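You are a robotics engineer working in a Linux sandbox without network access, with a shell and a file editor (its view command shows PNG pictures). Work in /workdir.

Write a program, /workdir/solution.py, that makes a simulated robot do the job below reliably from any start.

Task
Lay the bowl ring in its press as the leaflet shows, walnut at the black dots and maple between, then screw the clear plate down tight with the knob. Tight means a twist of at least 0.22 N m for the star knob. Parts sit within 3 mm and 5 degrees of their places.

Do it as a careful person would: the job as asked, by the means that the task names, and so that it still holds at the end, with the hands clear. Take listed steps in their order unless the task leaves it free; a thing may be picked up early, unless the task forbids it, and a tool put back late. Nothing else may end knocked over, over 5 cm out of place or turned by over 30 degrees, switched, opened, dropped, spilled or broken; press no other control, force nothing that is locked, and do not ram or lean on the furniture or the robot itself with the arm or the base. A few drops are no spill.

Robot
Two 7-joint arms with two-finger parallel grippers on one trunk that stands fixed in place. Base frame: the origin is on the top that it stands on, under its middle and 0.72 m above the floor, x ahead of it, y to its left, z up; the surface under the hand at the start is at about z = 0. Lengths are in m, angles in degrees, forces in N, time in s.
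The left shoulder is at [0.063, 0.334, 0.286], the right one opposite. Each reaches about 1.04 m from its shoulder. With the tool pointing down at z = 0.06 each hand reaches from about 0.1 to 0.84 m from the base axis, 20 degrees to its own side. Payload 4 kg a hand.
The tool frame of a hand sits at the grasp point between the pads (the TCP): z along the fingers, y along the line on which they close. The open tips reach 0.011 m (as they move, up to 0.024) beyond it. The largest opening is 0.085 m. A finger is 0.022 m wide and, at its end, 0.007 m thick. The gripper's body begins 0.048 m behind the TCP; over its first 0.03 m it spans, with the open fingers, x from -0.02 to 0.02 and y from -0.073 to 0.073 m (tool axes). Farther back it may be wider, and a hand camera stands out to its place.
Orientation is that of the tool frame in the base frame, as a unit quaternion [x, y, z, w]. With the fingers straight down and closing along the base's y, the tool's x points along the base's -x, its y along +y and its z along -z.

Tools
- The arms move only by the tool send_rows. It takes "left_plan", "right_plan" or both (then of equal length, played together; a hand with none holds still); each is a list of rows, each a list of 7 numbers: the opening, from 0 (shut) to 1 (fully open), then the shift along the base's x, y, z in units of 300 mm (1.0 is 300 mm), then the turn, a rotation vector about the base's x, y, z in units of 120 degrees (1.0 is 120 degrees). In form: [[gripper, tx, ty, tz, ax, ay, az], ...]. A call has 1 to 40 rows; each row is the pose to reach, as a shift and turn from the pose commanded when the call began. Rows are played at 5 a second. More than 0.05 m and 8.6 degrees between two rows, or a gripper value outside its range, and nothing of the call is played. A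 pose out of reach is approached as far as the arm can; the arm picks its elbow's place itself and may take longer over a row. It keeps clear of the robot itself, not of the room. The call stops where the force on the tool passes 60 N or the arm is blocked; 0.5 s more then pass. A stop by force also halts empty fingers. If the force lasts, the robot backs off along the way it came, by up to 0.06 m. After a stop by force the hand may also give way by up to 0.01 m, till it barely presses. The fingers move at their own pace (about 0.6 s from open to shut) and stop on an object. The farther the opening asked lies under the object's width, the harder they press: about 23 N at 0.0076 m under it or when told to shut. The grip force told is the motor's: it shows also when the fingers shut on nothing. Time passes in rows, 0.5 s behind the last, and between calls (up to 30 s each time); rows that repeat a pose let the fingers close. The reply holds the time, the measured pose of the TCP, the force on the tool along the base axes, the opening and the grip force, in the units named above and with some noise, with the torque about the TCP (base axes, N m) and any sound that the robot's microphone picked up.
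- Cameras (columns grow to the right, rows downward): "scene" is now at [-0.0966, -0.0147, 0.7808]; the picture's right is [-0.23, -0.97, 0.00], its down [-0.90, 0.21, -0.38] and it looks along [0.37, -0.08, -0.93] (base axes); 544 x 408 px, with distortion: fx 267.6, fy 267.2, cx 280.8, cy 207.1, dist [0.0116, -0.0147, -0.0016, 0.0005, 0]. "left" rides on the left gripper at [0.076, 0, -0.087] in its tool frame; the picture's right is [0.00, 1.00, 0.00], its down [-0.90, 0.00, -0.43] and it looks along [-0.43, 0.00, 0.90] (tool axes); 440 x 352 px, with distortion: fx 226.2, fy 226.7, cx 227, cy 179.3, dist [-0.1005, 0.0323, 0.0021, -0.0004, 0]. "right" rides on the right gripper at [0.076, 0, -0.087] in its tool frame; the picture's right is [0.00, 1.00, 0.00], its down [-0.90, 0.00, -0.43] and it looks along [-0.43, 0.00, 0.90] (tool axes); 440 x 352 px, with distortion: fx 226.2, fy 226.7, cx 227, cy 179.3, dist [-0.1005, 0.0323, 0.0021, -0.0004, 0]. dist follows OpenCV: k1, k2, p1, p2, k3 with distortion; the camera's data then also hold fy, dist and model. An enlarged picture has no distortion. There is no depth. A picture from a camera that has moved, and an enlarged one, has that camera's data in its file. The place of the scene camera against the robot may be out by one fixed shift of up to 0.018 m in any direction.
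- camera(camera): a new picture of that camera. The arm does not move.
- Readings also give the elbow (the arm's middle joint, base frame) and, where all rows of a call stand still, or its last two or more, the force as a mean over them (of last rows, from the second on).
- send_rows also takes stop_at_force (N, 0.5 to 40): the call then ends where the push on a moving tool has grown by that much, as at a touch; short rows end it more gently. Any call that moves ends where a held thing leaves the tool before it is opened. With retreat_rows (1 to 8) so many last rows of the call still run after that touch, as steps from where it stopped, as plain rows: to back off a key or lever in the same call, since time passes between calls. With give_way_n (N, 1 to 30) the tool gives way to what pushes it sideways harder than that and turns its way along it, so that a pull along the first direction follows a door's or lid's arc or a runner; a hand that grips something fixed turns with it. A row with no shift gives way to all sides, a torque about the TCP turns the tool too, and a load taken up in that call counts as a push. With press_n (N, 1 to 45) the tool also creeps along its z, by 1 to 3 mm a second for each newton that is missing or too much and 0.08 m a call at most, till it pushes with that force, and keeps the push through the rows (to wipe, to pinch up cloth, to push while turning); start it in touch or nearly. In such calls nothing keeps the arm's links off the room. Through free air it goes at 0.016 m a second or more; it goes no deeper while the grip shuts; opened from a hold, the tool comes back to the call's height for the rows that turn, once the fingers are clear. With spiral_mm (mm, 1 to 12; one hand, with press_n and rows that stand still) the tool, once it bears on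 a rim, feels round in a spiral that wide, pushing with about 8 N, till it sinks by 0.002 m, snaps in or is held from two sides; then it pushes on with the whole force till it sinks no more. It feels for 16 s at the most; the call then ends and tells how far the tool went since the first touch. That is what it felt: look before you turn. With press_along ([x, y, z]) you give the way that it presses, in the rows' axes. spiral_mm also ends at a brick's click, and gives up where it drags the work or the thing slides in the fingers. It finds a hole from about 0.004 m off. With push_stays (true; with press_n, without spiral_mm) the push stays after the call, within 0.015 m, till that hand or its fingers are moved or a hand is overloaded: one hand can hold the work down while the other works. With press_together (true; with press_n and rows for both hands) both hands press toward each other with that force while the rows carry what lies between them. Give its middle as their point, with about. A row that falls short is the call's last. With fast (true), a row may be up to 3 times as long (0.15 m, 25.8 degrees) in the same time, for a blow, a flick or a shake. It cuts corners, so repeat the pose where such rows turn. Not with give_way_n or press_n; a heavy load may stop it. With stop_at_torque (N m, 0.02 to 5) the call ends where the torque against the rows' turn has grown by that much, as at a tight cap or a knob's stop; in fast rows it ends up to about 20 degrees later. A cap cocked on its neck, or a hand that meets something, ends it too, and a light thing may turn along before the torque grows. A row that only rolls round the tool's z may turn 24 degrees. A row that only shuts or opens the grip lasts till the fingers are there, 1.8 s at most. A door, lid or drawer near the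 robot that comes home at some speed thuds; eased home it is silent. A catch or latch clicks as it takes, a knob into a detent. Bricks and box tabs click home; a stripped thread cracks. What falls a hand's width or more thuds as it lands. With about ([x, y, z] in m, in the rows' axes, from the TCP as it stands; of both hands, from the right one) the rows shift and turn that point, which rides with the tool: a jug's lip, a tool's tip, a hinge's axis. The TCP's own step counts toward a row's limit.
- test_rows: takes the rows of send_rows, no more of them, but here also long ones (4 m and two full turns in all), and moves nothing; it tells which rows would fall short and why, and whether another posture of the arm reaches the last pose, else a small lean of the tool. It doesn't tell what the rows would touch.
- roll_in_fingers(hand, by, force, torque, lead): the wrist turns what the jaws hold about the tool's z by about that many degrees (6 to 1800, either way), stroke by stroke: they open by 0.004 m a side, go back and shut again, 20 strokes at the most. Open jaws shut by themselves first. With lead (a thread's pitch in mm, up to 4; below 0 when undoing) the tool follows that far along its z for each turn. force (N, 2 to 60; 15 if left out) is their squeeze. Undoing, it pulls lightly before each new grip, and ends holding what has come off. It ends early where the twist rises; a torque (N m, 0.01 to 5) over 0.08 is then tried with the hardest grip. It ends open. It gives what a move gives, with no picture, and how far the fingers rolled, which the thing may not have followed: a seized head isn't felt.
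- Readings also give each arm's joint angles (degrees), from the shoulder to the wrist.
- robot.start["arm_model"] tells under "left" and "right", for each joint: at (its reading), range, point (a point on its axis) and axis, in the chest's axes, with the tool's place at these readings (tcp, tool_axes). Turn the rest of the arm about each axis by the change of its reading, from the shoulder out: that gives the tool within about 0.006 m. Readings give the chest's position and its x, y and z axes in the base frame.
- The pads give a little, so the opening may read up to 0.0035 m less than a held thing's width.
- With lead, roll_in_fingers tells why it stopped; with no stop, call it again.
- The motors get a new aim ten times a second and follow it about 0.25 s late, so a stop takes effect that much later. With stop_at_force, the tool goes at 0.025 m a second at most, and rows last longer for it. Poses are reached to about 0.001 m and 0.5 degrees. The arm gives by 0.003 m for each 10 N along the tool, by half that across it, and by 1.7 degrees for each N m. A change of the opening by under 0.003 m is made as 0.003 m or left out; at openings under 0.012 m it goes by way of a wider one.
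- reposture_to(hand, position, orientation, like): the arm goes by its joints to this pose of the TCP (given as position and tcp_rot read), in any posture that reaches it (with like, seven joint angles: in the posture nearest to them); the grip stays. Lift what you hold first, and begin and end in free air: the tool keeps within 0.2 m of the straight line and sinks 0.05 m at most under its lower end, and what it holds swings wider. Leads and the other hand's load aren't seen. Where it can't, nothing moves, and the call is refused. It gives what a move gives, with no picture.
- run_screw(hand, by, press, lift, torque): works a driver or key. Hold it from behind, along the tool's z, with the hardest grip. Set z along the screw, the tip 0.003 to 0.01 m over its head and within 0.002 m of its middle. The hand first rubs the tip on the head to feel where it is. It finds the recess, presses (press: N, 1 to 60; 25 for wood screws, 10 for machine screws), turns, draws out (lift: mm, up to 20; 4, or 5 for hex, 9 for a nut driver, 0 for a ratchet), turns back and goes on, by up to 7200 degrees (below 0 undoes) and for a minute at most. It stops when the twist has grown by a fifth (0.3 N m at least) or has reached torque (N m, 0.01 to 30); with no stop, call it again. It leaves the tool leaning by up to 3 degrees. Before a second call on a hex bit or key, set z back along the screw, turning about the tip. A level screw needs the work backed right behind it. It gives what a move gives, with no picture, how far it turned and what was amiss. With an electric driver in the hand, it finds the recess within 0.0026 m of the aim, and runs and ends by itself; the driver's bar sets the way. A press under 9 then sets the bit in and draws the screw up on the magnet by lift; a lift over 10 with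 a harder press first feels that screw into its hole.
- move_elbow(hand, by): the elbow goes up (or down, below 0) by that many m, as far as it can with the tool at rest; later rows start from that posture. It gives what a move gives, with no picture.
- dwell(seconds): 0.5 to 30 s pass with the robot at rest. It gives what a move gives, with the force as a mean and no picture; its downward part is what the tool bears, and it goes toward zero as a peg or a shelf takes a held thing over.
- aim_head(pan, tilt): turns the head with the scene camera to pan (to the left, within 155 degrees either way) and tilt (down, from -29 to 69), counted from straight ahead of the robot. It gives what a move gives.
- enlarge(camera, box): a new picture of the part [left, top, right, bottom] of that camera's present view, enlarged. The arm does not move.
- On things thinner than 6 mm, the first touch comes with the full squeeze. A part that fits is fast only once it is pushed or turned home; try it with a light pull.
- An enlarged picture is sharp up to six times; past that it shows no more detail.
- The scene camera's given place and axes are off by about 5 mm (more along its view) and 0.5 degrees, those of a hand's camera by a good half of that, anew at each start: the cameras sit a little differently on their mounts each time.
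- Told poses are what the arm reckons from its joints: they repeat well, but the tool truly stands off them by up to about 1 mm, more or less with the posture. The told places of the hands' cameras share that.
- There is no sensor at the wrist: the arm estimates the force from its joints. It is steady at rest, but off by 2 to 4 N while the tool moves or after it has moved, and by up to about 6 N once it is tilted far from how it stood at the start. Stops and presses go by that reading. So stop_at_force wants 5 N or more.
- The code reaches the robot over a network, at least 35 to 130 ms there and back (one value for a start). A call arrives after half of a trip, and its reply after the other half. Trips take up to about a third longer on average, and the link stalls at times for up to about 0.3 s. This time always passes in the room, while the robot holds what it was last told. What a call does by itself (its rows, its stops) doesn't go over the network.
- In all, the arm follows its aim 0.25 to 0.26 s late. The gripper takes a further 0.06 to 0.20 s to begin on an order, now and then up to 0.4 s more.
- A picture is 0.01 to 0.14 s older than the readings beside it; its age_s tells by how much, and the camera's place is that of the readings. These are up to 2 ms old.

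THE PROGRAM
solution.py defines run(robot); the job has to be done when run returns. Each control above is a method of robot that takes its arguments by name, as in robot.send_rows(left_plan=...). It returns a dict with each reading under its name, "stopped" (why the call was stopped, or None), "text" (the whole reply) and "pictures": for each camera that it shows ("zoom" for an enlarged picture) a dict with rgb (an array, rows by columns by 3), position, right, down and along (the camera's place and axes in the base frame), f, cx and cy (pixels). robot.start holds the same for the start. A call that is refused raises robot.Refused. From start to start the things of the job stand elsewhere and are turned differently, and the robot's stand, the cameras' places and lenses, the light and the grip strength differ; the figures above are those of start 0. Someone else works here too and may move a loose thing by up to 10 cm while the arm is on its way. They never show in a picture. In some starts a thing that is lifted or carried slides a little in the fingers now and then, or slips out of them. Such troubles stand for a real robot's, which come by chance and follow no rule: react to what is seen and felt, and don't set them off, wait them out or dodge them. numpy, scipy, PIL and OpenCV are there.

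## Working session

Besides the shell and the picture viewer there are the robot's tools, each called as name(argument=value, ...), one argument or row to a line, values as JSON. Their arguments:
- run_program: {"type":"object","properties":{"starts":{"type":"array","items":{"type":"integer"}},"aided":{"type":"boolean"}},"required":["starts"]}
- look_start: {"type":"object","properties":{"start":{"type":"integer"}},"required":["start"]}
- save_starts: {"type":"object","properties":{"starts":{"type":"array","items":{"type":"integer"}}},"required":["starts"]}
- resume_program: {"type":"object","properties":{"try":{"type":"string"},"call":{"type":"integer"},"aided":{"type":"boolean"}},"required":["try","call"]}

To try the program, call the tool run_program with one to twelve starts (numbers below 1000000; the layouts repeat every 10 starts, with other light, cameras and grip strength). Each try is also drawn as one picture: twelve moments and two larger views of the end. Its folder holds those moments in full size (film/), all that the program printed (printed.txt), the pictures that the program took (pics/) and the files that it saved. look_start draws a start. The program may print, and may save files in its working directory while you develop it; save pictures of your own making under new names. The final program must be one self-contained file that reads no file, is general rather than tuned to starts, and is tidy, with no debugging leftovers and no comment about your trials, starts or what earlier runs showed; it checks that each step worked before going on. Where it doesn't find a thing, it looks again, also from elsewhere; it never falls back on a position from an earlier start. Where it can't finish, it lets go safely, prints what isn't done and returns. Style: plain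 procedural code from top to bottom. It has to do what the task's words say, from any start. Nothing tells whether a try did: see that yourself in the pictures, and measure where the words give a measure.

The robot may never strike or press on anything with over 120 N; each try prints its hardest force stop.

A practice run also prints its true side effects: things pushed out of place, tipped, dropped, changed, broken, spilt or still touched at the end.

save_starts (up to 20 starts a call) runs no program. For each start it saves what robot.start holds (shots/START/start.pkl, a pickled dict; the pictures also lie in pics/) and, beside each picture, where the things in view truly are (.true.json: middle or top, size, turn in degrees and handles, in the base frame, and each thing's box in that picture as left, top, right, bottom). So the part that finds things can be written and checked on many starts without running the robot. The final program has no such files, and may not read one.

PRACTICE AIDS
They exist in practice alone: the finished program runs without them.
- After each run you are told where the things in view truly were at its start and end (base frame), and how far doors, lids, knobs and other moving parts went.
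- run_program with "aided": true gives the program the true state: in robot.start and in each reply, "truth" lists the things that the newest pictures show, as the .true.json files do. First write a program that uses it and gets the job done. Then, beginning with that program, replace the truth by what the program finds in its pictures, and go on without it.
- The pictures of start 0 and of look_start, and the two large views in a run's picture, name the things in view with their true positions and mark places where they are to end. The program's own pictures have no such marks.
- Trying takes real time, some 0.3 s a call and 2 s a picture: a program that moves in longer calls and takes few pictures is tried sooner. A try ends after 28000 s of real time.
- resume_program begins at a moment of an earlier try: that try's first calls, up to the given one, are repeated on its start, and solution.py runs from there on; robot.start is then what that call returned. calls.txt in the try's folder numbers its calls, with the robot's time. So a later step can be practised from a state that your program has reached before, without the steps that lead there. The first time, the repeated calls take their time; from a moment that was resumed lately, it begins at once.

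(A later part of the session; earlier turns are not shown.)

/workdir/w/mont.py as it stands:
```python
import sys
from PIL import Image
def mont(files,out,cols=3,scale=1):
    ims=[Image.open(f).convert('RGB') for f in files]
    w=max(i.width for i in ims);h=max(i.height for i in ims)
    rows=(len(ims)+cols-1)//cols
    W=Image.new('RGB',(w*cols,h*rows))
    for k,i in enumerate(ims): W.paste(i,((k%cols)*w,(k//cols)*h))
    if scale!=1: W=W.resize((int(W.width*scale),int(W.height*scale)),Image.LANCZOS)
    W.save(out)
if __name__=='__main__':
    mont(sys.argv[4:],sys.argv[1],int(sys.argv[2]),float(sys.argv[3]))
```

View /workdir/w/a.png

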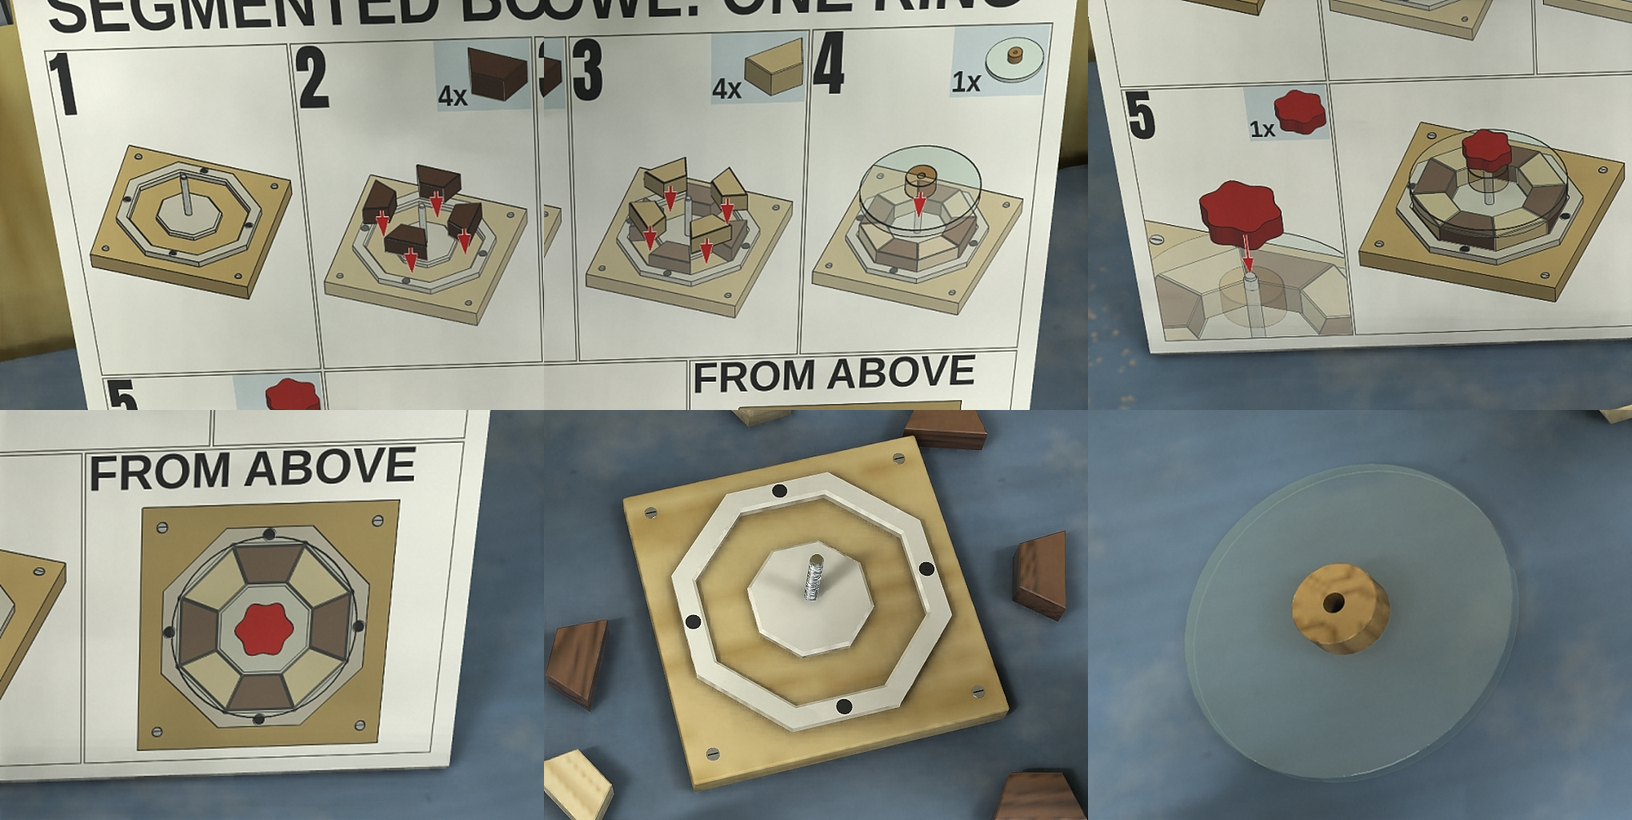

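View /workdir/runs/002_start0/film.png

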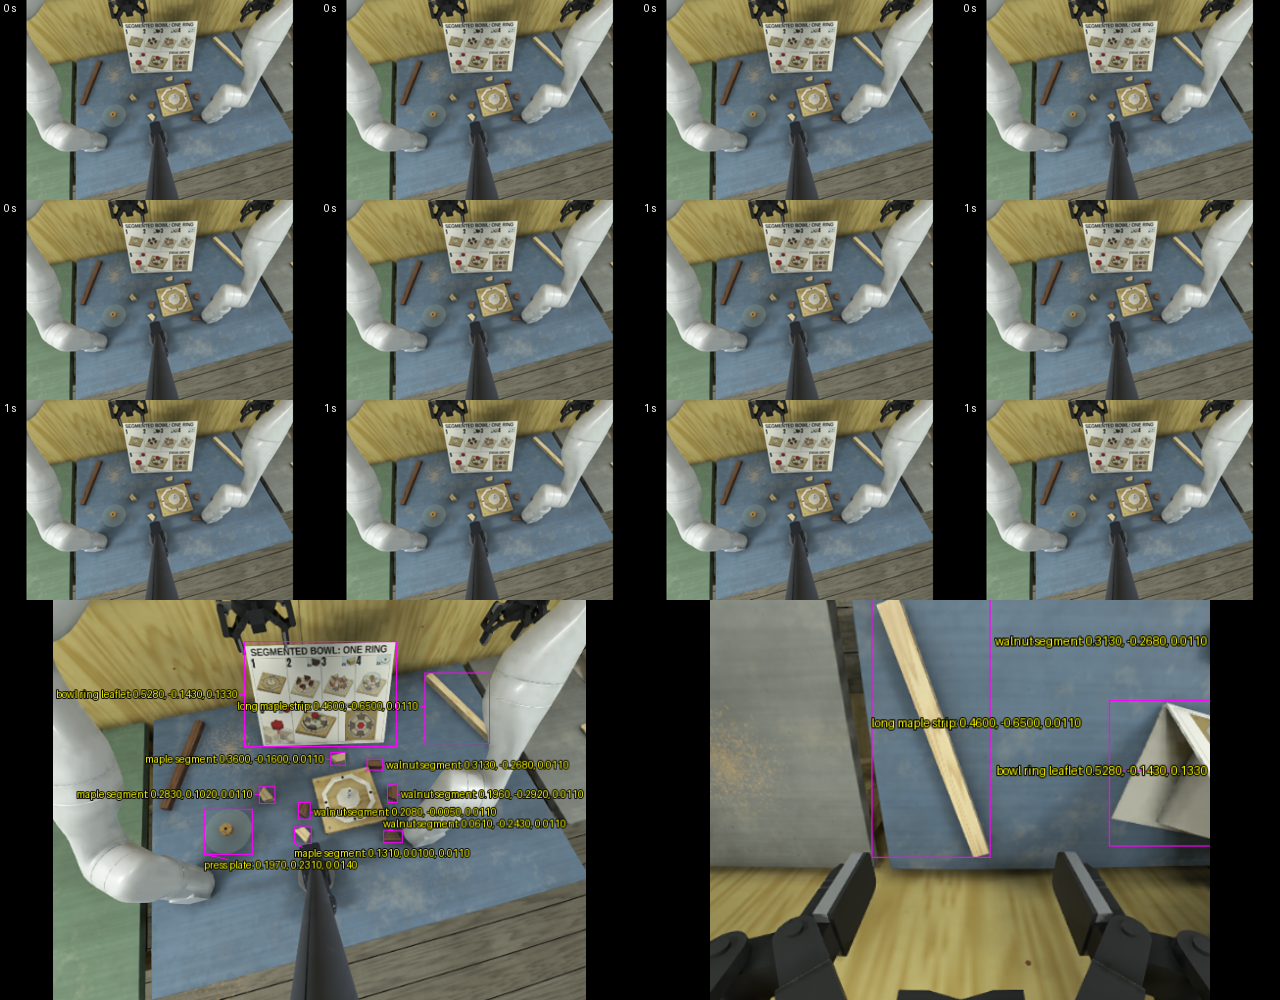

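look_start(
  start=5,
)

```text
time_s: 0.0
left_position: [0.4146, 0.4425, 0.2975]
left_tcp_rot: [0.0, 1.0, 0.0, 0.0]
left_ft_force: [0.0, 0.0, 0.0]
left_wrist_torque: [0.0, 0.0, 0.0]
left_width: 0.0853
left_grip_force: 0.0
left_joint angles: [7.6, 10.1, 30.6, 98.3, -5.4, 73.0, -155.9]
left_elbow: [0.1371, 0.3261, 0.699]
right_position: [0.3751, 0.0268, 0.3142]
right_tcp_rot: [0.001, 1.0, 0.0, 0.0]
right_ft_force: [0.0, 0.0, 0.0]
right_wrist_torque: [0.0, 0.0, 0.0]
right_width: 0.0853
right_grip_force: 0.1
right_joint angles: [48.6, 23.1, 0.4, 75.9, -0.2, 81.0, 131.8]
right_elbow: [0.1729, -0.2101, 0.6732]
chest position: [-0.0001, -0.0001, 0.2859]
chest axes: [[1.0, -0.0002, 0.0], [0.0002, 1.0, 0.0], [0.0, 0.0, 1.0]]
head pan, tilt: [19.6, 64.4]
pictures: runs/003_start5/pics/000_scene.png, runs/003_start5/pics/000_right.png, runs/003_start5/pics/000_left.png
```

```bash
cd /workdir; cat > w/lib.py <<'EOF'
import numpy as np, cv2, pickle, json
from scipy.spatial.transform import Rotation as Rot
def project(pic,P):
    P=np.asarray(P,float); d=P-pic['position']
    z=d@pic['along']; x=d@pic['right']/z; y=d@pic['down']/z
    if 'dist' in pic:
        k1,k2,p1,p2,k3=pic['dist']; r2=x*x+y*y; g=1+k1*r2+k2*r2**2+k3*r2**3
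        x,y=x*g+2*p1*x*y+p2*(r2+2*x*x), y*g+p1*(r2+2*y*y)+2*p2*x*y
    return np.stack([pic['f']*x+pic['cx'],pic.get('fy',pic['f'])*y+pic['cy']],-1)
def ortho(pic,x0,x1,y0,y1,res,z=0):
    xs=np.arange(x1,x0,-res); ys=np.arange(y1,y0,-res)
    X,Y=np.meshgrid(xs,ys,indexing='ij')
    uv=project(pic,np.stack([X,Y,np.full_like(X,z)],-1)).astype(np.float32)
    return cv2.remap(pic['rgb'],uv[...,0],uv[...,1],cv2.INTER_CUBIC)
EOF
cat > w/t1.py <<'EOF'
import sys; sys.path.insert(0,'w')
from lib import *
ims=[]
for k in range(10):
    s=pickle.load(open(f'shots/{k}/start.pkl','rb'))
    res=0.003
    im=ortho(s['pictures']['scene'],-0.25,0.75,-0.8,0.8,res,0.015).copy()
    px=lambda x,y:(int((0.8-y)/res),int((0.75-x)/res))
    for sy in (1,-1):
        for r in (0.243,0.73): cv2.circle(im,px(0.06,0.33*sy),int(r/res),(255,0,0) if sy>0 else (0,255,0),1)
    for c in ('scene','left','right'):
        for t in json.load(open(f'shots/{k}/pics/000_{c}.true.json'))['things']:
            cv2.circle(im,px(*t['centre'][:2]),2,(255,0,255),-1)
    cv2.circle(im,px(0,0),3,(255,255,0),-1)
    cv2.putText(im,str(k),(5,20),0,0.7,(255,255,255),2)
    ims.append(im)
ims+= [ims[0]*0]*2
cv2.imwrite('w/a.png',np.vstack([np.hstack(ims[i:i+3]) for i in range(0,12,3)])[...,::-1])
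EOF
python3 w/t1.py
```

```text
(no output)
```

View /workdir/w/a.png

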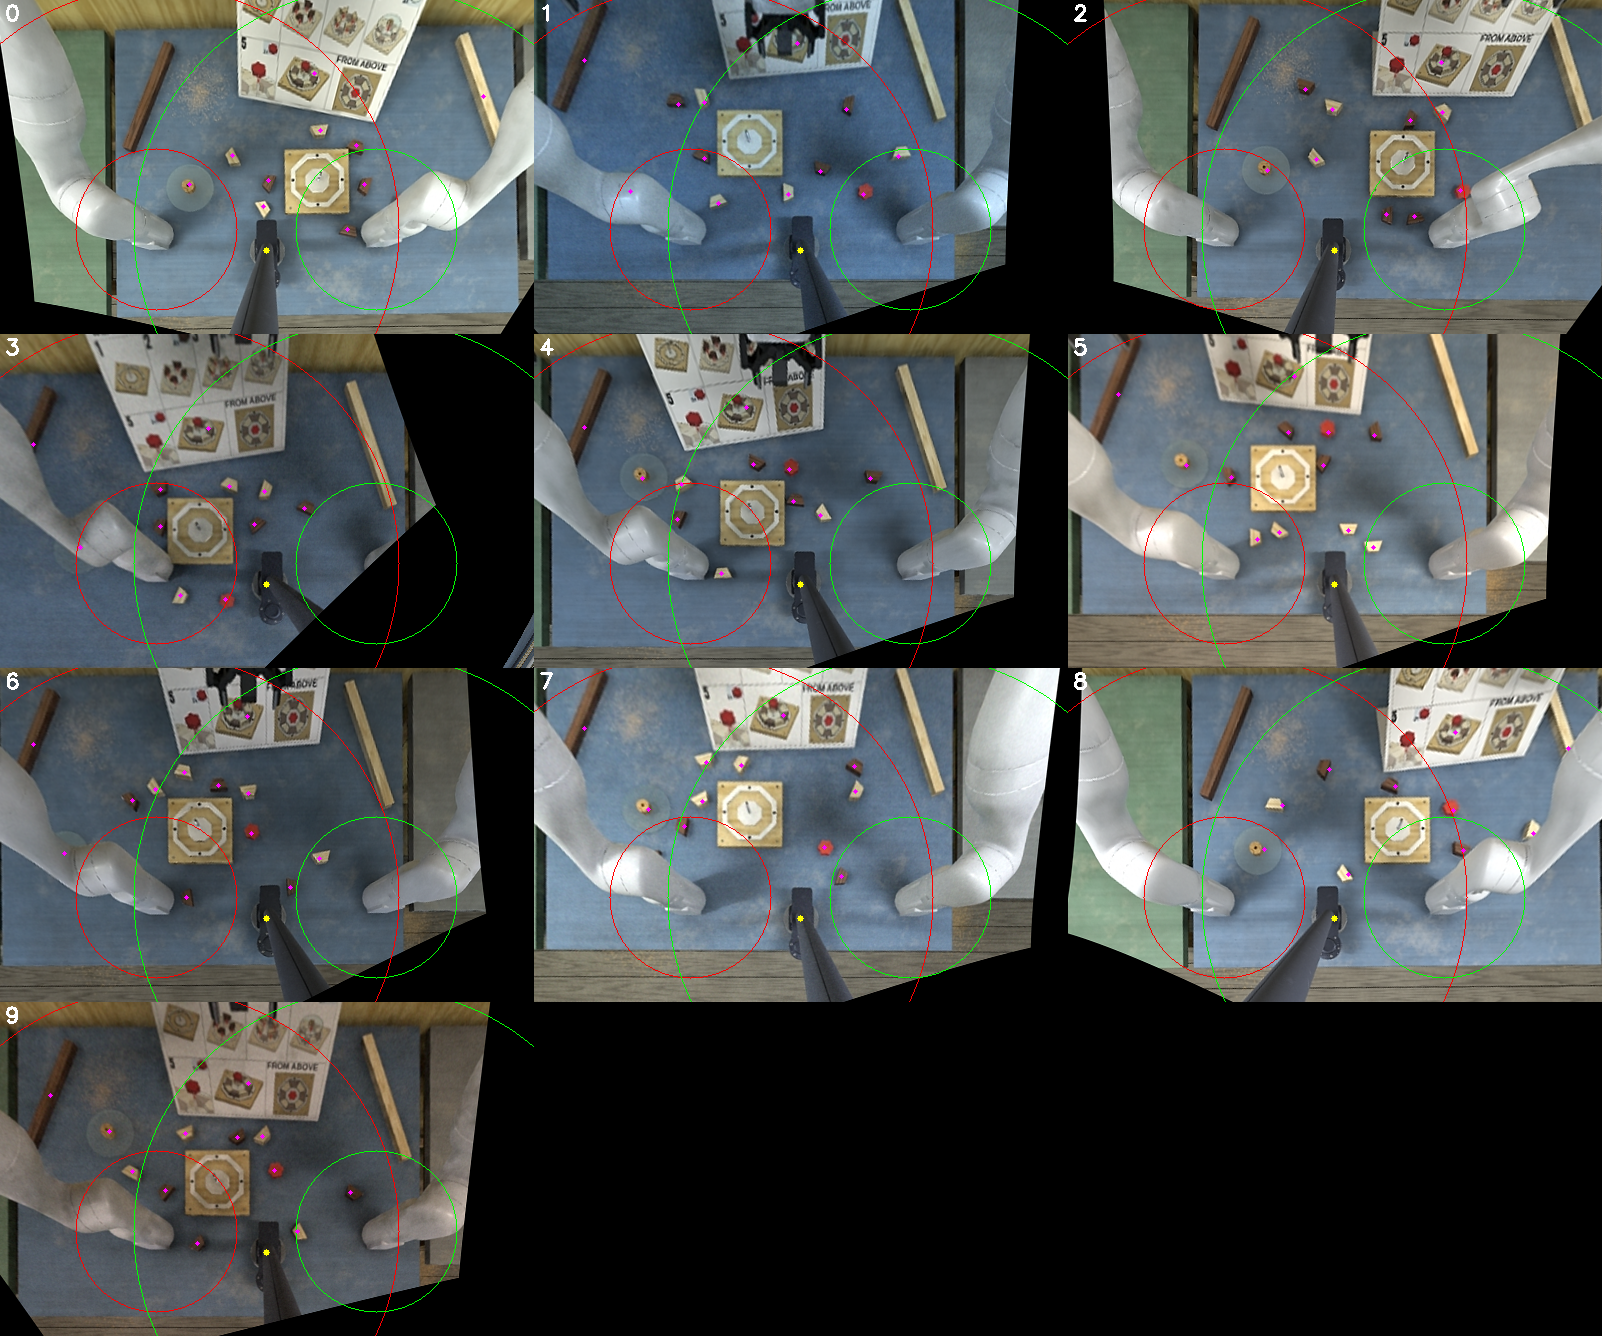

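```bash
cd /workdir; cat > solution.py <<'EOF'
import numpy as np, pickle, time
from scipy.spatial.transform import Rotation as Rot
LOG=[]
def down(yaw):
    return Rot.from_euler('z',yaw,degrees=True)*Rot.from_quat([0,1,0,0])
def run(robot):
    st=dict(robot.start)
    def keep(r,tag):
        st.update(r); LOG.append((tag,r)); 
        print(tag,r.get('stopped'),list(r.get('pictures',{})),r.get('right_position'),r.get('right_joint angles'),r.get('time_s'))
        return r
    def go(hand,p,R,g=1.0):
        p0=np.array(st[hand+'_position']);R0=Rot.from_quat(st[hand+'_tcp_rot'])
        d=np.array(p)-p0; w=(R*R0.inv()).as_rotvec(degrees=True)
        n=int(max(2,np.ceil(np.linalg.norm(d)/0.04),np.ceil(np.linalg.norm(w)/8)))
        rows=[[g,*(d*k/n/0.3),*(w*k/n/120)] for k in range(1,n+1)]
        rows+=[rows[-1]]
        return keep(robot.send_rows(**{hand+'_plan':rows}),'go')
    c=np.array([0.32,0.15,0])
    r=go('right',[0.32,0.15,0.25],down(0))
    print(r['text'])
    keep(robot.camera(camera='right'),'cam')
    for yaw,z in ((0,0.16),(90,0.16),(180,0.16),(90,0.12),(0,0.12),(-45,0.12)):
        R=down(yaw)
        p=c+[0,0,z]
        go('right',p,R)
        r=keep(robot.enlarge(camera='right',box=[227-130,179-104,227+130,179+104]),'zoom')
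    print(r['text'])
    r=robot.test_rows(right_plan=[[1,0,0,0,0,0,0],[1,0,2.5,0,0,0,0]])
    print(r)
    go('right',[0.32,0.0,0.25],down(0))
    go('right',[0.36,0.0,0.25],Rot.from_euler('y',60,degrees=True)*down(0))
    keep(robot.camera(camera='right'),'cam')
    pickle.dump(LOG,open('log.pkl','wb'))
EOF
```

```text
(no output)
```

run_program(
  starts=[5],
  aided=true,
)

```text
start 5: the program ran to its end; ended at 19 s after 18 calls; force stops 0; side effects: none; picture: runs/004_start5/film.png
truly, at the start (base frame, m): walnut segment middle [0.454, 0.139, 0.011], turned 50.0 degrees; maple segment middle [0.16, -0.042, 0.011], turned -91.0 degrees; walnut segment middle [0.446, -0.12, 0.011], turned -165.0 degrees; maple segment middle [0.135, 0.232, 0.011], turned 1.0 degrees; walnut segment middle [0.319, 0.309, 0.011], turned 18.0 degrees; maple segment middle [0.109, -0.115, 0.011], turned -87.0 degrees; walnut segment middle [0.357, 0.035, 0.011], turned 149.0 degrees; maple segment middle [0.154, 0.165, 0.011], turned -129.0 degrees; press plate middle [0.356, 0.444, 0.014], turned 109.0 degrees; star knob middle [0.454, 0.02, 0.012], turned 125.0 degrees; bowl ring leaflet middle [0.622, 0.121, 0.133], turned -96.0 degrees; long walnut strip middle [0.57, 0.65, 0.011], turned -22.0 degrees
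truly, at the end (base frame, m): walnut segment middle [0.454, 0.139, 0.011], turned 50.0 degrees; maple segment middle [0.16, -0.042, 0.011], turned -91.0 degrees; walnut segment middle [0.446, -0.12, 0.011], turned -165.0 degrees; maple segment middle [0.135, 0.232, 0.011], turned 1.0 degrees; walnut segment middle [0.319, 0.309, 0.011], turned 18.0 degrees; maple segment middle [0.109, -0.115, 0.011], turned -87.0 degrees; walnut segment middle [0.357, 0.035, 0.011], turned 149.0 degrees; maple segment middle [0.154, 0.165, 0.011], turned -129.0 degrees; press plate middle [0.356, 0.444, 0.014], turned 109.0 degrees; star knob middle [0.454, 0.02, 0.012], turned 125.0 degrees; bowl ring leaflet middle [0.622, 0.121, 0.133], turned -96.0 degrees; long walnut strip middle [0.57, 0.65, 0.011], turned -22.0 degrees

go None [] [0.3204, 0.15, 0.1202] [28.7, 73.6, -89.2, 78.8, 73.7, 92.6, 27.3] 14.4
zoom None ['zoom'] None None None
1.61 times; it has an f, cx and cy of its own
{'stopped': None, 'text': 'right hand would fall short: row 2 (row 2: joint 4 at its end (1 is at the shoulder); short by 0.557 m and 0.0 degrees; no clear posture reaches the last pose from here)', 'right hand would fall short': 'row 2 (row 2: joint 4 at its end (1 is at the shoulder); short by 0.557 m and 0.0 degrees; no clear posture reaches the last pose from here)', 'truth': [{'name': 'walnut segment', 'centre': [0.454, 0.139, 0.011], 'size': [0.052, 0.028, 0.022], 'yaw': 50.0, 'tilt': 0, 'foot_top_z': [0.0, 0.022]}, {'name': 'maple segment', 'centre': [0.16, -0.042, 0.011], 'size': [0.052, 0.028, 0.022], 'yaw': -91.0, 'tilt': 0, 'foot_top_z': [0.0, 0.022]}, {'name': 'walnut segment', 'centre': [0.446, -0.12, 0.011], 'size': [0.052, 0.028, 0.022], 'yaw': -165.0, 'tilt': 0, 'foot_top_z': [0.0,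 0.022]}, {'name': 'maple segment', 'centre': [0.135, 0.232, 0.011], 'size': [0.052, 0.028, 0.022], 'yaw': 1.0, 'tilt': 0, 'foot_top_z': [0.0, 0.022]}, {'name': 'walnut segment', 'centre': [0.319, 0.309, 0.011], 'size': [0.052, 0.028, 0.022], 'yaw': 18.0, 'tilt': 0, 'foot_top_z': [0.0, 0.022]}, {'name': 'maple segment', 'centre': [0.109, -0.115, 0.011], 'size': [0.052, 0.028, 0.022], 'yaw': -87.0, 'tilt': 0, 'foot_top_z': [0.0, 0.022]}, {'name': 'walnut segment', 'centre': [0.357, 0.035, 0.011], 'size': [0.052, 0.028, 0.022], 'yaw': 149.0, 'tilt': 0, 'foot_top_z': [0.0, 0.022]}, {'name': 'maple segment', 'centre': [0.154, 0.165, 0.011], 'size': [0.052, 0.028, 0.022], 'yaw': -129.0, 'tilt': 0, 'foot_top_z': [0.0, 0.022]}, {'name': 'press plate', 'centre': [0.356, 0.444, 0.014], 'size': [0.142, 0.142, 0.028], 'yaw': 109.0, 'tilt': 0, 'foot_top_z': [0.0, 0.028]}, {'name': 'star knob', 'centre': [0.454, 0.02, 0.012], 'size': [0.043, 0.043, 0.023], 'yaw': 125.0, 'tilt': 0, 'foot_top_z': [0.0, 0.023]}, {'name': 'bowl ring leaflet', 'centre': [0.622, 0.121, 0.133], 'size': [0.42, 0.193, 0.265], 'yaw': -96.0, 'tilt': 0, 'foot_top_z': [0.0, 0.265]}, {'name': 'long walnut strip', 'centre': [0.57, 0.65, 0.011], 'size': [0.34, 0.028, 0.022], 'yaw': -22.0, 'tilt': 0, 'foot_top_z': [0.0, 0.022]}], 'pictures': {}}
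go None [] [0.3195, -0.0003, 0.2503] [7.9, 59.8, -103.3, 93.8, 58.5, 99.4, 71.9] 16.5
go None [] [0.3604, 0.0011, 0.2501] [11.2, 73.4, -71.2, 48.3, 11.0, 117.4, 110.8] 19.2
cam None ['right'] None None None
```

```bash
cd /workdir; cut -c1-300 runs/004_start5/printed.txt | head -48; ls runs/004_start5 runs/004_start5/pics; python3 w/mont.py w/a.png 4 0.95 $(ls runs/004_start5/pics/*.png | tail -8)
```

```text
go None [] [0.3195, 0.1501, 0.2497] [60.2, 34.9, -2.5, 68.4, 1.5, 76.8, 117.4] 1.6
time_s: 1.6
left_position: [0.4145, 0.4426, 0.2975]
left_tcp_rot: [0.0, 1.0, 0.0, 0.0]
left_ft_force: [0.1, 0.1, 0.0]
left_wrist_torque: [-0.03, 0.02, 0.01]
left_width: 0.0853
left_grip_force: 0.1
left_joint angles: [7.6, 10.1, 30.6, 98.3, -5.4, 73.0, -155.9]
left_elbow: [0.1371, 0.3261, 0.699]
right_position: [0.3195, 0.1501, 0.2497]
right_tcp_rot: [0.0, 1.0, 0.0, 0.0]
right_ft_force: [-2.1, -1.1, 1.5]
right_wrist_torque: [0.21, -0.37, -0.11]
right_width: 0.0853
right_grip_force: 0.1
right_joint angles: [60.2, 34.9, -2.5, 68.4, 1.5, 76.8, 117.4]
right_elbow: [0.1837, -0.1241, 0.631]
right joints allow a turn about the tool's z of: [330.0, -90.0]
chest position: [-0.0001, -0.0001, 0.2859]
chest axes: [[1.0, 0.0, 0.0], [0.0, 1.0, 0.0], [0.0, 0.0, 1.0]]
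head pan, tilt: [19.6, 64.4]
cam None ['right'] None None None
go None [] [0.3207, 0.1494, 0.1599] [60.3, 39.2, -1.7, 77.9, 1.2, 63.0, 117.7] 3.0
zoom None ['zoom'] None None None
go None [] [0.32, 0.1505, 0.16] [32.4, 54.4, -62.9, 76.4, 48.0, 77.0, 175.3] 6.3
zoom None ['zoom'] None None None
go None [] [0.3199, 0.1506, 0.1603] [32.3, 83.2, -112.0, 76.0, 88.1, 112.8, 175.5] 7.9
zoom None ['zoom'] None None None
go None [] [0.3206, 0.1492, 0.1206] [30.0, 82.4, -102.9, 79.3, 85.0, 104.2, 159.3] 9.1
zoom None ['zoom'] None None None
go None [] [0.3194, 0.15, 0.119] [28.6, 76.3, -93.2, 79.5, 77.2, 95.4, 70.8] 12.3
zoom None ['zoom'] None None None
go None [] [0.3204, 0.15, 0.1202] [28.7, 73.6, -89.2, 78.8, 73.7, 92.6, 27.3] 14.4
zoom None ['zoom'] None None None
1.61 times; it has an f, cx and cy of its own
{'stopped': None, 'text': 'right hand would fall short: row 2 (row 2: joint 4 at its end (1 is at the shoulder); short by 0.557 m and 0.0 degrees; no clear posture reaches the last pose from here)', 'right hand would fall short': 'row 2 (row 2: joint 4 at its end (1 is at the shoulder); short by 0.5
go None [] [0.3195, -0.0003, 0.2503] [7.9, 59.8, -103.3, 93.8, 58.5, 99.4, 71.9] 16.5
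go None [] [0.3604, 0.0011, 0.2501] [11.2, 73.4, -71.2, 48.3, 11.0, 117.4, 110.8] 19.2
cam None ['right'] None None None
runs/004_start5:
calls.txt
film
film.png
log.pkl
pics
printed.txt
solution.py

runs/004_start5/pics:
000_left.json
000_left.png
000_right.json
000_right.png
000_scene.json
000_scene.png
002_right.json
002_right.png
004_zoom.json
004_zoom.png
007_zoom.json
007_zoom.png
009_zoom.json
009_zoom.png
011_zoom.json
011_zoom.png
014_zoom.json
014_zoom.png
016_zoom.json
016_zoom.png
021_right.json
021_right.png
```

View /workdir/w/a.png

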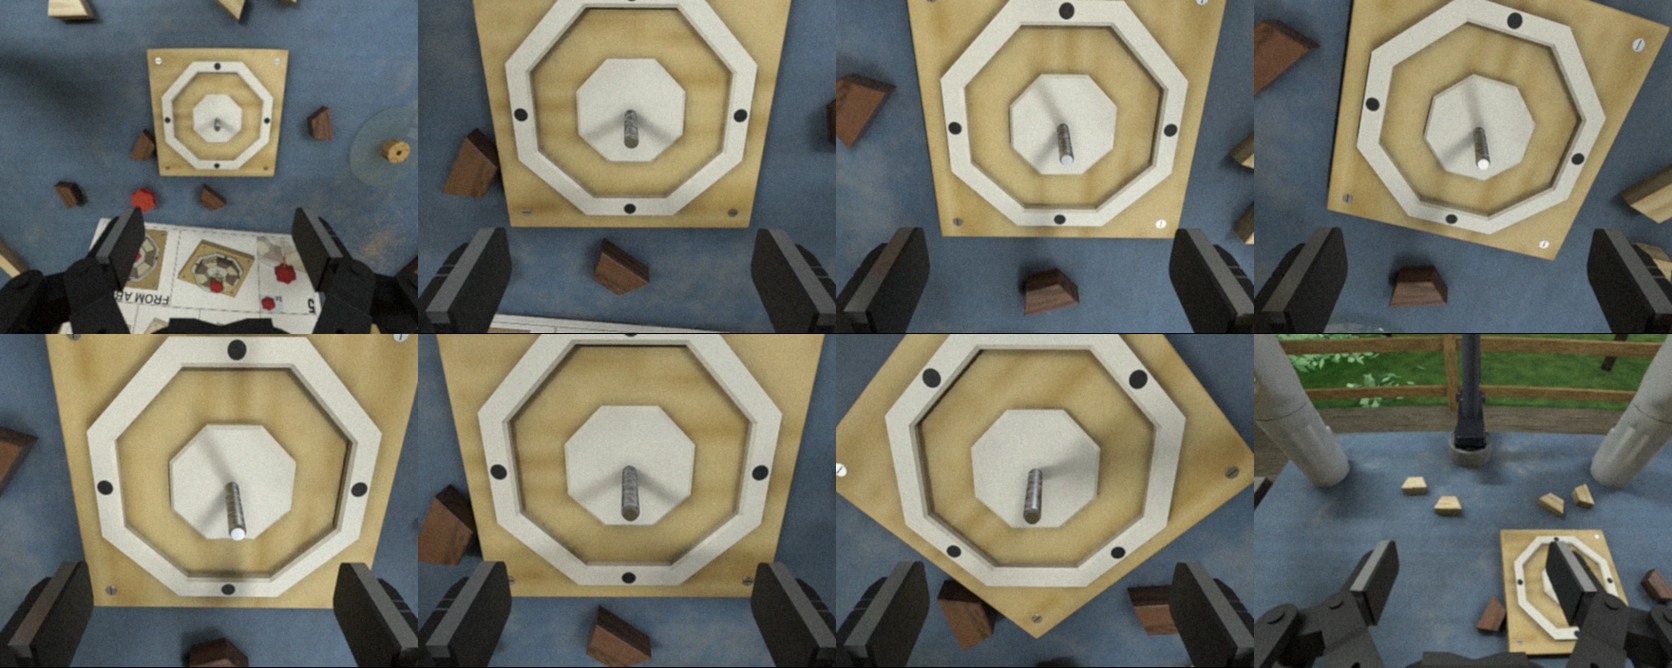

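```bash
cd /workdir; cat > w/kin.py <<'EOF'
import numpy as np, pickle, time
from scipy.spatial.transform import Rotation as Rot
SIDE={'left':1,'right':-1}
UP,FORE,HAND=0.4208,0.3144,0.3095
def rz(a):
    c,s=np.cos(np.radians(a)),np.sin(np.radians(a)); return np.array([[c,-s,0],[s,c,0],[0,0,1]])
def ry(a):
    c,s=np.cos(np.radians(a)),np.sin(np.radians(a)); return np.array([[c,0,s],[0,1,0],[-s,0,c]])
def rx(a):
    c,s=np.cos(np.radians(a)),np.sin(np.radians(a)); return np.array([[1,0,0],[0,c,-s],[0,s,c]])
def down(yaw): return rz(yaw)@ry(180)
def fk(hand,q):
    s=SIDE[hand]; S=np.array([0.06,0.33*s,0.2858])
    R=rz(-s*q[0])@ry(q[1]); E=S+UP*R[:,2]
    R=R@rz(s*q[2])@ry(q[3]); W=E+FORE*R[:,2]
    R=R@rz(s*q[4])@ry(q[5])@rz(s*q[6]+180)
    return E,W,W+HAND*R[:,2],R
def ik(hand,p,R,sw=0):
    s=SIDE[hand]; S=np.array([0.06,0.33*s,0.2858])
    W=np.asarray(p)-HAND*R[:,2]; d=W-S; L=np.linalg.norm(d)
    if L>UP+FORE-1e-4 or L<0.2: return None
    n=d/L; up=np.array([0,0,1.])-n[2]*n; up/=np.linalg.norm(up); side=np.cross(up,n)
    a=(UP**2-FORE**2+L*L)/2/L
    E=S+a*n+np.sqrt(UP**2-a*a)*(up*np.cos(np.radians(sw))+side*np.sin(np.radians(sw)))
    u=(E-S)/UP; f=(W-E)/FORE
    h=np.degrees(np.arctan2(u[1],u[0])); q2=np.degrees(np.arccos(u[2]))
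    if u[:2]@d[:2]<0: h=(h+360)%360-180; q2=-q2
    A=rz(h)@ry(q2); v=A.T@f
    q3=np.degrees(np.arctan2(v[1],v[0])); q4=np.degrees(np.arccos(v[2]))
    A=A@rz(q3)@ry(q4); v=A.T@R[:,2]
    q5=np.degrees(np.arctan2(v[1],v[0])); q6=np.degrees(np.arccos(v[2]))
    A=A@rz(q5)@ry(q6); M=A.T@R@rz(180)
    q7=np.degrees(np.arctan2(M[1,0],M[0,0]))
    return np.array([-s*h,q2,s*q3,q4,s*q5,q6,s*q7])
EOF
cat > w/body.py <<'EOF'
LOG=[]
def run(robot):
    st=dict(robot.start)
    def keep(r,tag):
        st.update(r); LOG.append((tag,r)); 
        print(tag,r.get('stopped'),r.get('right_position'),r.get('right_joint angles'),r.get('time_s'))
        return r
    def rep(hand,p,R,sw=0):
        q=ik(hand,p,R,sw); print('want',np.round(q,1))
        t=time.time()
        try:
            r=keep(robot.reposture_to(hand=hand,position=list(map(float,p)),orientation=Rot.from_matrix(R).as_quat().tolist(),like=q.tolist()),'rep')
            print('   ',[l for l in r['text'].split('\n') if not l.startswith(('left_','right_','chest','head','time'))],time.time()-t)
        except robot.Refused as e: print('refused',e)
    def zoom(hand,z=2,c=(227,179)):
        keep(robot.enlarge(camera=hand,box=[c[0]-220/z,c[1]-176/z,c[0]+220/z,c[1]+176/z]),'zoom')
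    rep('left',[0.2,0.7,0.3],down(-90))
    print(st['left_joint angles'])
    rep('right',[0.16,0.2,0.16],down(0)); zoom('right',1.5)
    rep('right',[0.16,0.2,0.16],down(-90)); zoom('right',1.5)
    rep('right',[0.16,0.2,0.16],down(-180)); zoom('right',1.5)
    rep('right',[0.16,0.2,0.16],down(-250)); zoom('right',1.5)
    rep('right',[0.1,0.17,0.16],down(-45),-30)
    rep('right',[-0.033,0.22,0.12],down(-45),-40); keep(robot.camera(camera='right'),'cam');keep(robot.camera(camera='scene'),'cam')
    rep('right',[0.25,0.0,0.15],down(0),0)
    rep('right',[0.25,0.0,0.2],ry(60)@down(0),0);keep(robot.camera(camera='right'),'cam')
    rep('right',[0.2,-0.15,0.3],rz(40)@ry(85)@down(0),0);keep(robot.camera(camera='right'),'cam')
    rep('right',[0.25,0.0,0.15],down(0),0)
    pickle.dump(LOG,open('log.pkl','wb'))
EOF
cat w/kin.py w/body.py > solution.py; cd w; python3 -c "
from kin import *
s=pickle.load(open('../shots/5/start.pkl','rb'))
for h in SIDE:
    q=s[h+'_joint angles']; E,W,P,R=fk(h,q); print(q,P,s[h+'_position'],E,s[h+'_elbow'],Rot.from_matrix(R).as_quat().round(3)); print(ik(h,P,R).round(1))
print(ik('right',[-0.033,0.22,0.12],down(-45),-40), fk('right',ik('right',[-0.033,0.22,0.12],down(-45),-40)))
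print(ik('right',[0.25,0.0,0.2],ry(60)@down(0),0),ik('right',[0.2,-0.15,0.3],rz(40)@ry(85)@down(0),0))
"
```

```text
[7.6, 10.1, 30.6, 98.3, -5.4, 73.0, -155.9] [0.40787697 0.44330512 0.29893671] [0.4146, 0.4425, 0.2975] [0.13314608 0.32024023 0.70007894] [0.1371, 0.3261, 0.699] [-0.001  1.    -0.     0.001]
[ -18.1    8.9    0.    98.3   -0.    72.7 -162. ]
[48.6, 23.1, 0.4, 75.9, -0.2, 81.0, 131.8] [0.37596696 0.02550677 0.31418088] [0.3751, 0.0268, 0.3142] [ 0.16917959 -0.20616007  0.67286089] [0.1729, -0.2101, 0.6732] [-0.  1.  0. -0.]
[ 48.3  23.1   0.   75.9  -0.   81.  131.7]
[ 74.03941798  52.64381909 -51.54465585  77.80834052  41.74726761
  69.2034331    5.99797055] (array([ 0.15197535, -0.00840899,  0.54112802]), array([-0.033 ,  0.22  ,  0.4295]), array([-0.033,  0.22 ,  0.12 ]), array([[-7.07106781e-01,  7.07106781e-01,  5.62785676e-17],
       [ 7.07106781e-01,  7.07106781e-01, -3.42681505e-17],
       [-4.58640217e-17,  5.92707524e-17, -1.00000000e+00]]))
[ 3.57715874e+01  5.00923812e+01 -7.44051325e-15  7.96517662e+01
 -3.12669222e+01  1.02743964e+02  1.52559909e+02] [ 4.51516878e+01  4.96273100e+01  1.78276186e-15  8.77652735e+01
 -6.46614153e+00  1.27410648e+02  1.75610917e+02]
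```

run_program(
  starts=[3],
)

```text
start 3: the program ran to its end; ended at 50 s after 19 calls; force stops 0; side effects: none; picture: runs/005_start3/film.png
truly, at the start (base frame, m): walnut segment middle [0.283, 0.318, 0.011], turned -71.0 degrees; maple segment middle [0.277, 0.007, 0.011], turned -18.0 degrees; walnut segment middle [0.178, 0.036, 0.011], turned 130.0 degrees; walnut segment middle [0.173, 0.32, 0.011], turned 163.0 degrees; maple segment middle [0.294, 0.111, 0.011], turned 67.0 degrees; walnut segment middle [0.228, -0.112, 0.011], turned 66.0 degrees; maple segment middle [-0.033, 0.258, 0.011], turned -25.0 degrees; press plate middle [0.109, 0.56, 0.014], turned -72.0 degrees; star knob middle [-0.045, 0.123, 0.012], turned -134.0 degrees; long walnut strip middle [0.42, 0.7, 0.011], turned -22.0 degrees; bowl ring leaflet middle [0.467, 0.174, 0.133], turned -81.0 degrees
truly, at the end (base frame, m): walnut segment middle [0.283, 0.318, 0.011], turned -71.0 degrees; maple segment middle [0.277, 0.007, 0.011], turned -18.0 degrees; walnut segment middle [0.178, 0.036, 0.011], turned 130.0 degrees; maple segment middle [0.16, 0.412, 0.011], turned 119.0 degrees; walnut segment middle [0.173, 0.32, 0.011], turned 163.0 degrees; maple segment middle [0.294, 0.111, 0.011], turned 67.0 degrees; walnut segment middle [0.228, -0.112, 0.011], turned 66.0 degrees; maple segment middle [-0.033, 0.258, 0.011], turned -25.0 degrees; press plate middle [0.109, 0.56, 0.014], turned -72.0 degrees; star knob middle [-0.045, 0.123, 0.012], turned -134.0 degrees; bowl ring leaflet middle [0.467, 0.174, 0.133], turned -81.0 degrees; long walnut strip middle [0.42, 0.7, 0.011], turned -22.0 degrees; long maple strip middle [0.41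, -0.3, 0.011], turned 18.0 degrees
want [-69.3  12.8   0.   93.2  -0.   74.  -20.7]
rep None [0.3703, 0.0659, 0.3231] [52.2, 26.8, 0.9, 68.4, -0.5, 84.7, 128.6] 6.6
    [] 4.891023874282837
[-67.6, 12.7, 2.5, 93.3, -0.7, 73.9, -19.8]
want [ 79.3  38.3   0.   79.4  -0.   62.3 100.7]
rep None [0.1592, 0.2, 0.1598] [77.0, 38.5, -3.9, 79.4, 2.8, 62.2, 98.6] 8.9
    [] 2.0740342140197754
zoom None None None None
want [79.3 38.3 -0.  79.4  0.  62.3 10.7]
rep None [0.1604, 0.1999, 0.1597] [78.4, 38.4, -1.1, 79.4, 0.5, 62.2, 10.4] 14.3
    [] 4.319382905960083
zoom None None None None
want [ 79.3  38.3  -0.   79.4  -0.   62.3 -79.3]
rep None [0.1599, 0.1998, 0.1598] [79.6, 38.3, 0.8, 79.5, -0.6, 62.1, -78.8] 19.8
    [] 3.7998576164245605
zoom None None None None
want [  79.3   38.3   -0.    79.4   -0.    62.3 -149.3]
rep None [0.1599, 0.2001, 0.1596] [80.6, 38.3, 2.4, 79.4, -1.6, 62.3, -147.9] 24.2
    [] 3.1484484672546387
zoom None None None None
want [ 58.7  40.8 -45.9  88.   31.3  64.7  23.8]
rep None [0.1001, 0.1702, 0.1597] [59.9, 42.0, -44.4, 86.5, 31.1, 64.7, 24.3] 33.8
    [] 6.707233905792236
want [ 74.   52.6 -51.5  77.8  41.7  69.2   6. ]
rep None [-0.0334, 0.2204, 0.1204] [75.6, 53.4, -49.2, 76.0, 40.7, 68.9, 7.5] 35.4
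    [] 1.5019197463989258
cam None None None None
cam None None None None
want [ 60.1  21.5   0.  112.4   0.   46.1 119.9]
rep None [0.2497, 0.0001, 0.1498] [59.9, 21.5, -0.1, 112.5, 0.1, 46.0, 120.0] 42.2
    [] 5.412668466567993
want [ 35.8  50.1  -0.   79.7 -31.3 102.7 152.6]
rep None [0.2499, -0.0002, 0.1999] [33.3, 50.3, -4.3, 79.6, -29.4, 101.6, 150.3] 45.8
    [] 3.0185720920562744
cam None None None None
want [ 45.2  49.6   0.   87.8  -6.5 127.4 175.6]
refused it found no way there; nothing moved
cam None None None None
want [ 60.1  21.5   0.  112.4   0.   46.1 119.9]
rep None [0.2505, 0.0001, 0.15] [61.5, 21.6, 2.2, 112.1, -1.0, 46.5, 121.2] 49.8
    [] 2.7156779766082764
```

```bash
cd /workdir; python3 w/mont.py w/a.png 4 0.8 $(ls runs/005_start3/pics/*.png | tail -8)
```

```text
(no output)
```

View /workdir/w/a.png

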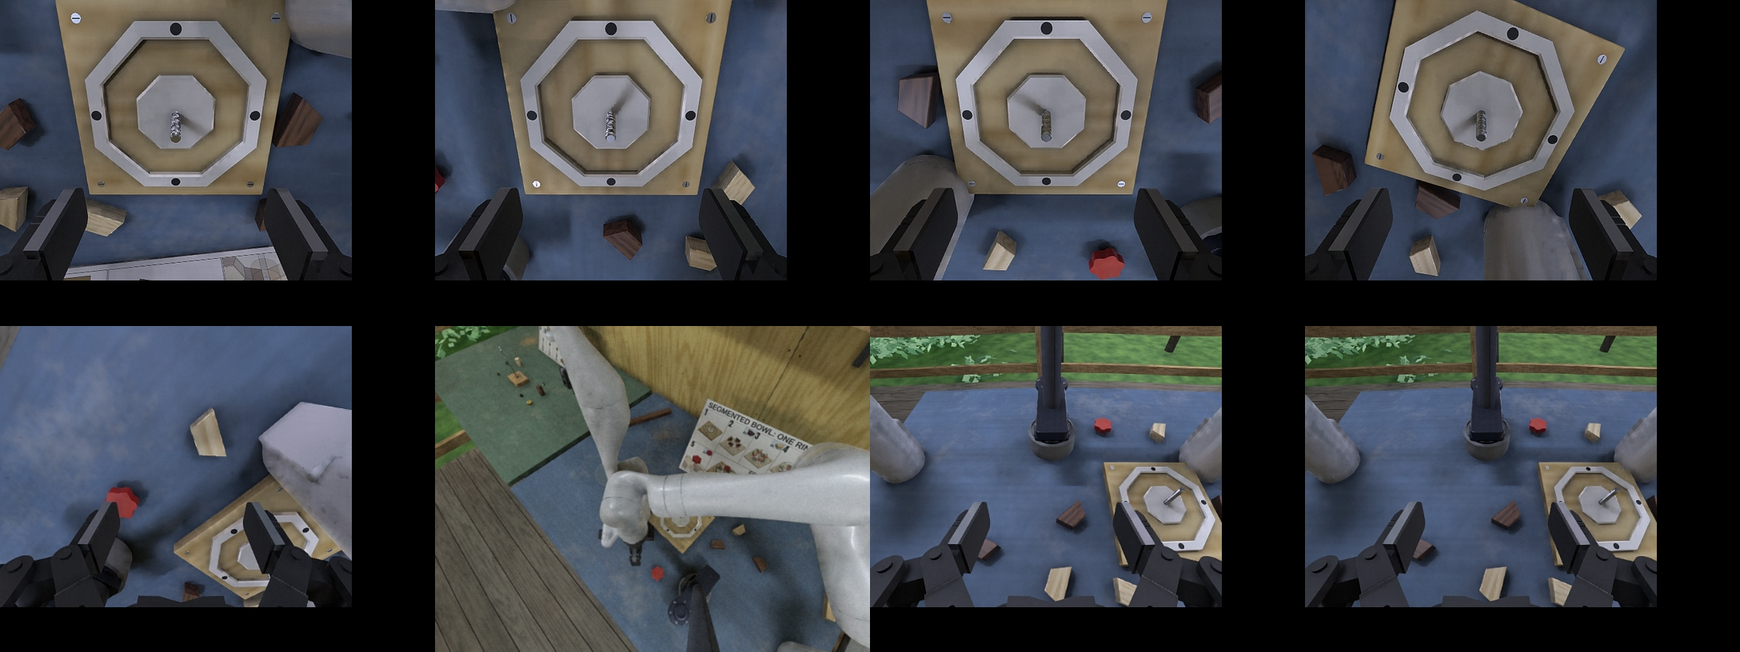

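```bash
cd /workdir; cat > w/body.py <<'EOF'
LOG=[]
def run(robot):
    st=dict(robot.start)
    def keep(r,tag):
        st.update(r); r=dict(r); r['st']={k:v for k,v in st.items() if k.startswith(('left','right'))}; LOG.append((tag,r)); 
        print(tag,r.get('stopped'),r.get('right_position'),r.get('right_joint angles'),r.get('time_s'))
        return r
    def go(hand,p,R,g=1.0,**kw):
        p0=np.array(st[hand+'_position']);R0=Rot.from_quat(st[hand+'_tcp_rot'])
        d=np.array(p)-p0; w=(Rot.from_matrix(R)*R0.inv()).as_rotvec(degrees=True)
        n=int(max(2,np.ceil(np.linalg.norm(d)/0.04),np.ceil(np.linalg.norm(w)/8)))
        rows=[[g,*(d*k/n/0.3),*(w*k/n/120)] for k in range(1,n+1)]
        rows+=[rows[-1]]
        return keep(robot.send_rows(**{hand+'_plan':rows},**kw),'go')
    def zoom(hand,z=2,c=(227,179)):
        keep(robot.enlarge(camera=hand,box=[c[0]-220/z,c[1]-176/z,c[0]+220/z,c[1]+176/z]),'zoom')
    def view(target,R,dist,z):
        along=np.array([-0.43,0,0.9]); cam=np.array(target)-R@along*dist
        go('right',cam-R@np.array([0.076,0,-0.087]),R); zoom('right',z)
    c=np.array([0.32,0.15,0.02])
    for yaw in (0,-60,-120,-180,-240):
        view(c,down(yaw),0.25,1.3)
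    view(c,down(-120)@ry(25),0.25,1.3)
    view(c,rz(0)@ry(-35)@down(0),0.25,1.3)
    zoom('right',3.5,(227,130))
    zoom('right',5,(227,190))
    view(c,rz(60)@ry(-35)@down(0),0.25,1.3)
    zoom('right',3.5,(227,130))
    view([0.454,0.02,0.012],rz(20)@ry(-35)@down(0),0.2,5)
    view([0.454,0.02,0.012],rz(20)@ry(20)@down(0),0.2,5)
    go('right',[0.3,0.3,0.2],rz(60)@ry(-35)@down(0))
    view([0.356,0.444,0.014],rz(70)@ry(-35)@down(0),0.25,2.5)
    pickle.dump(LOG,open('log.pkl','wb'))
EOF
cat w/kin.py w/body.py > solution.py
```

```text
(no output)
```

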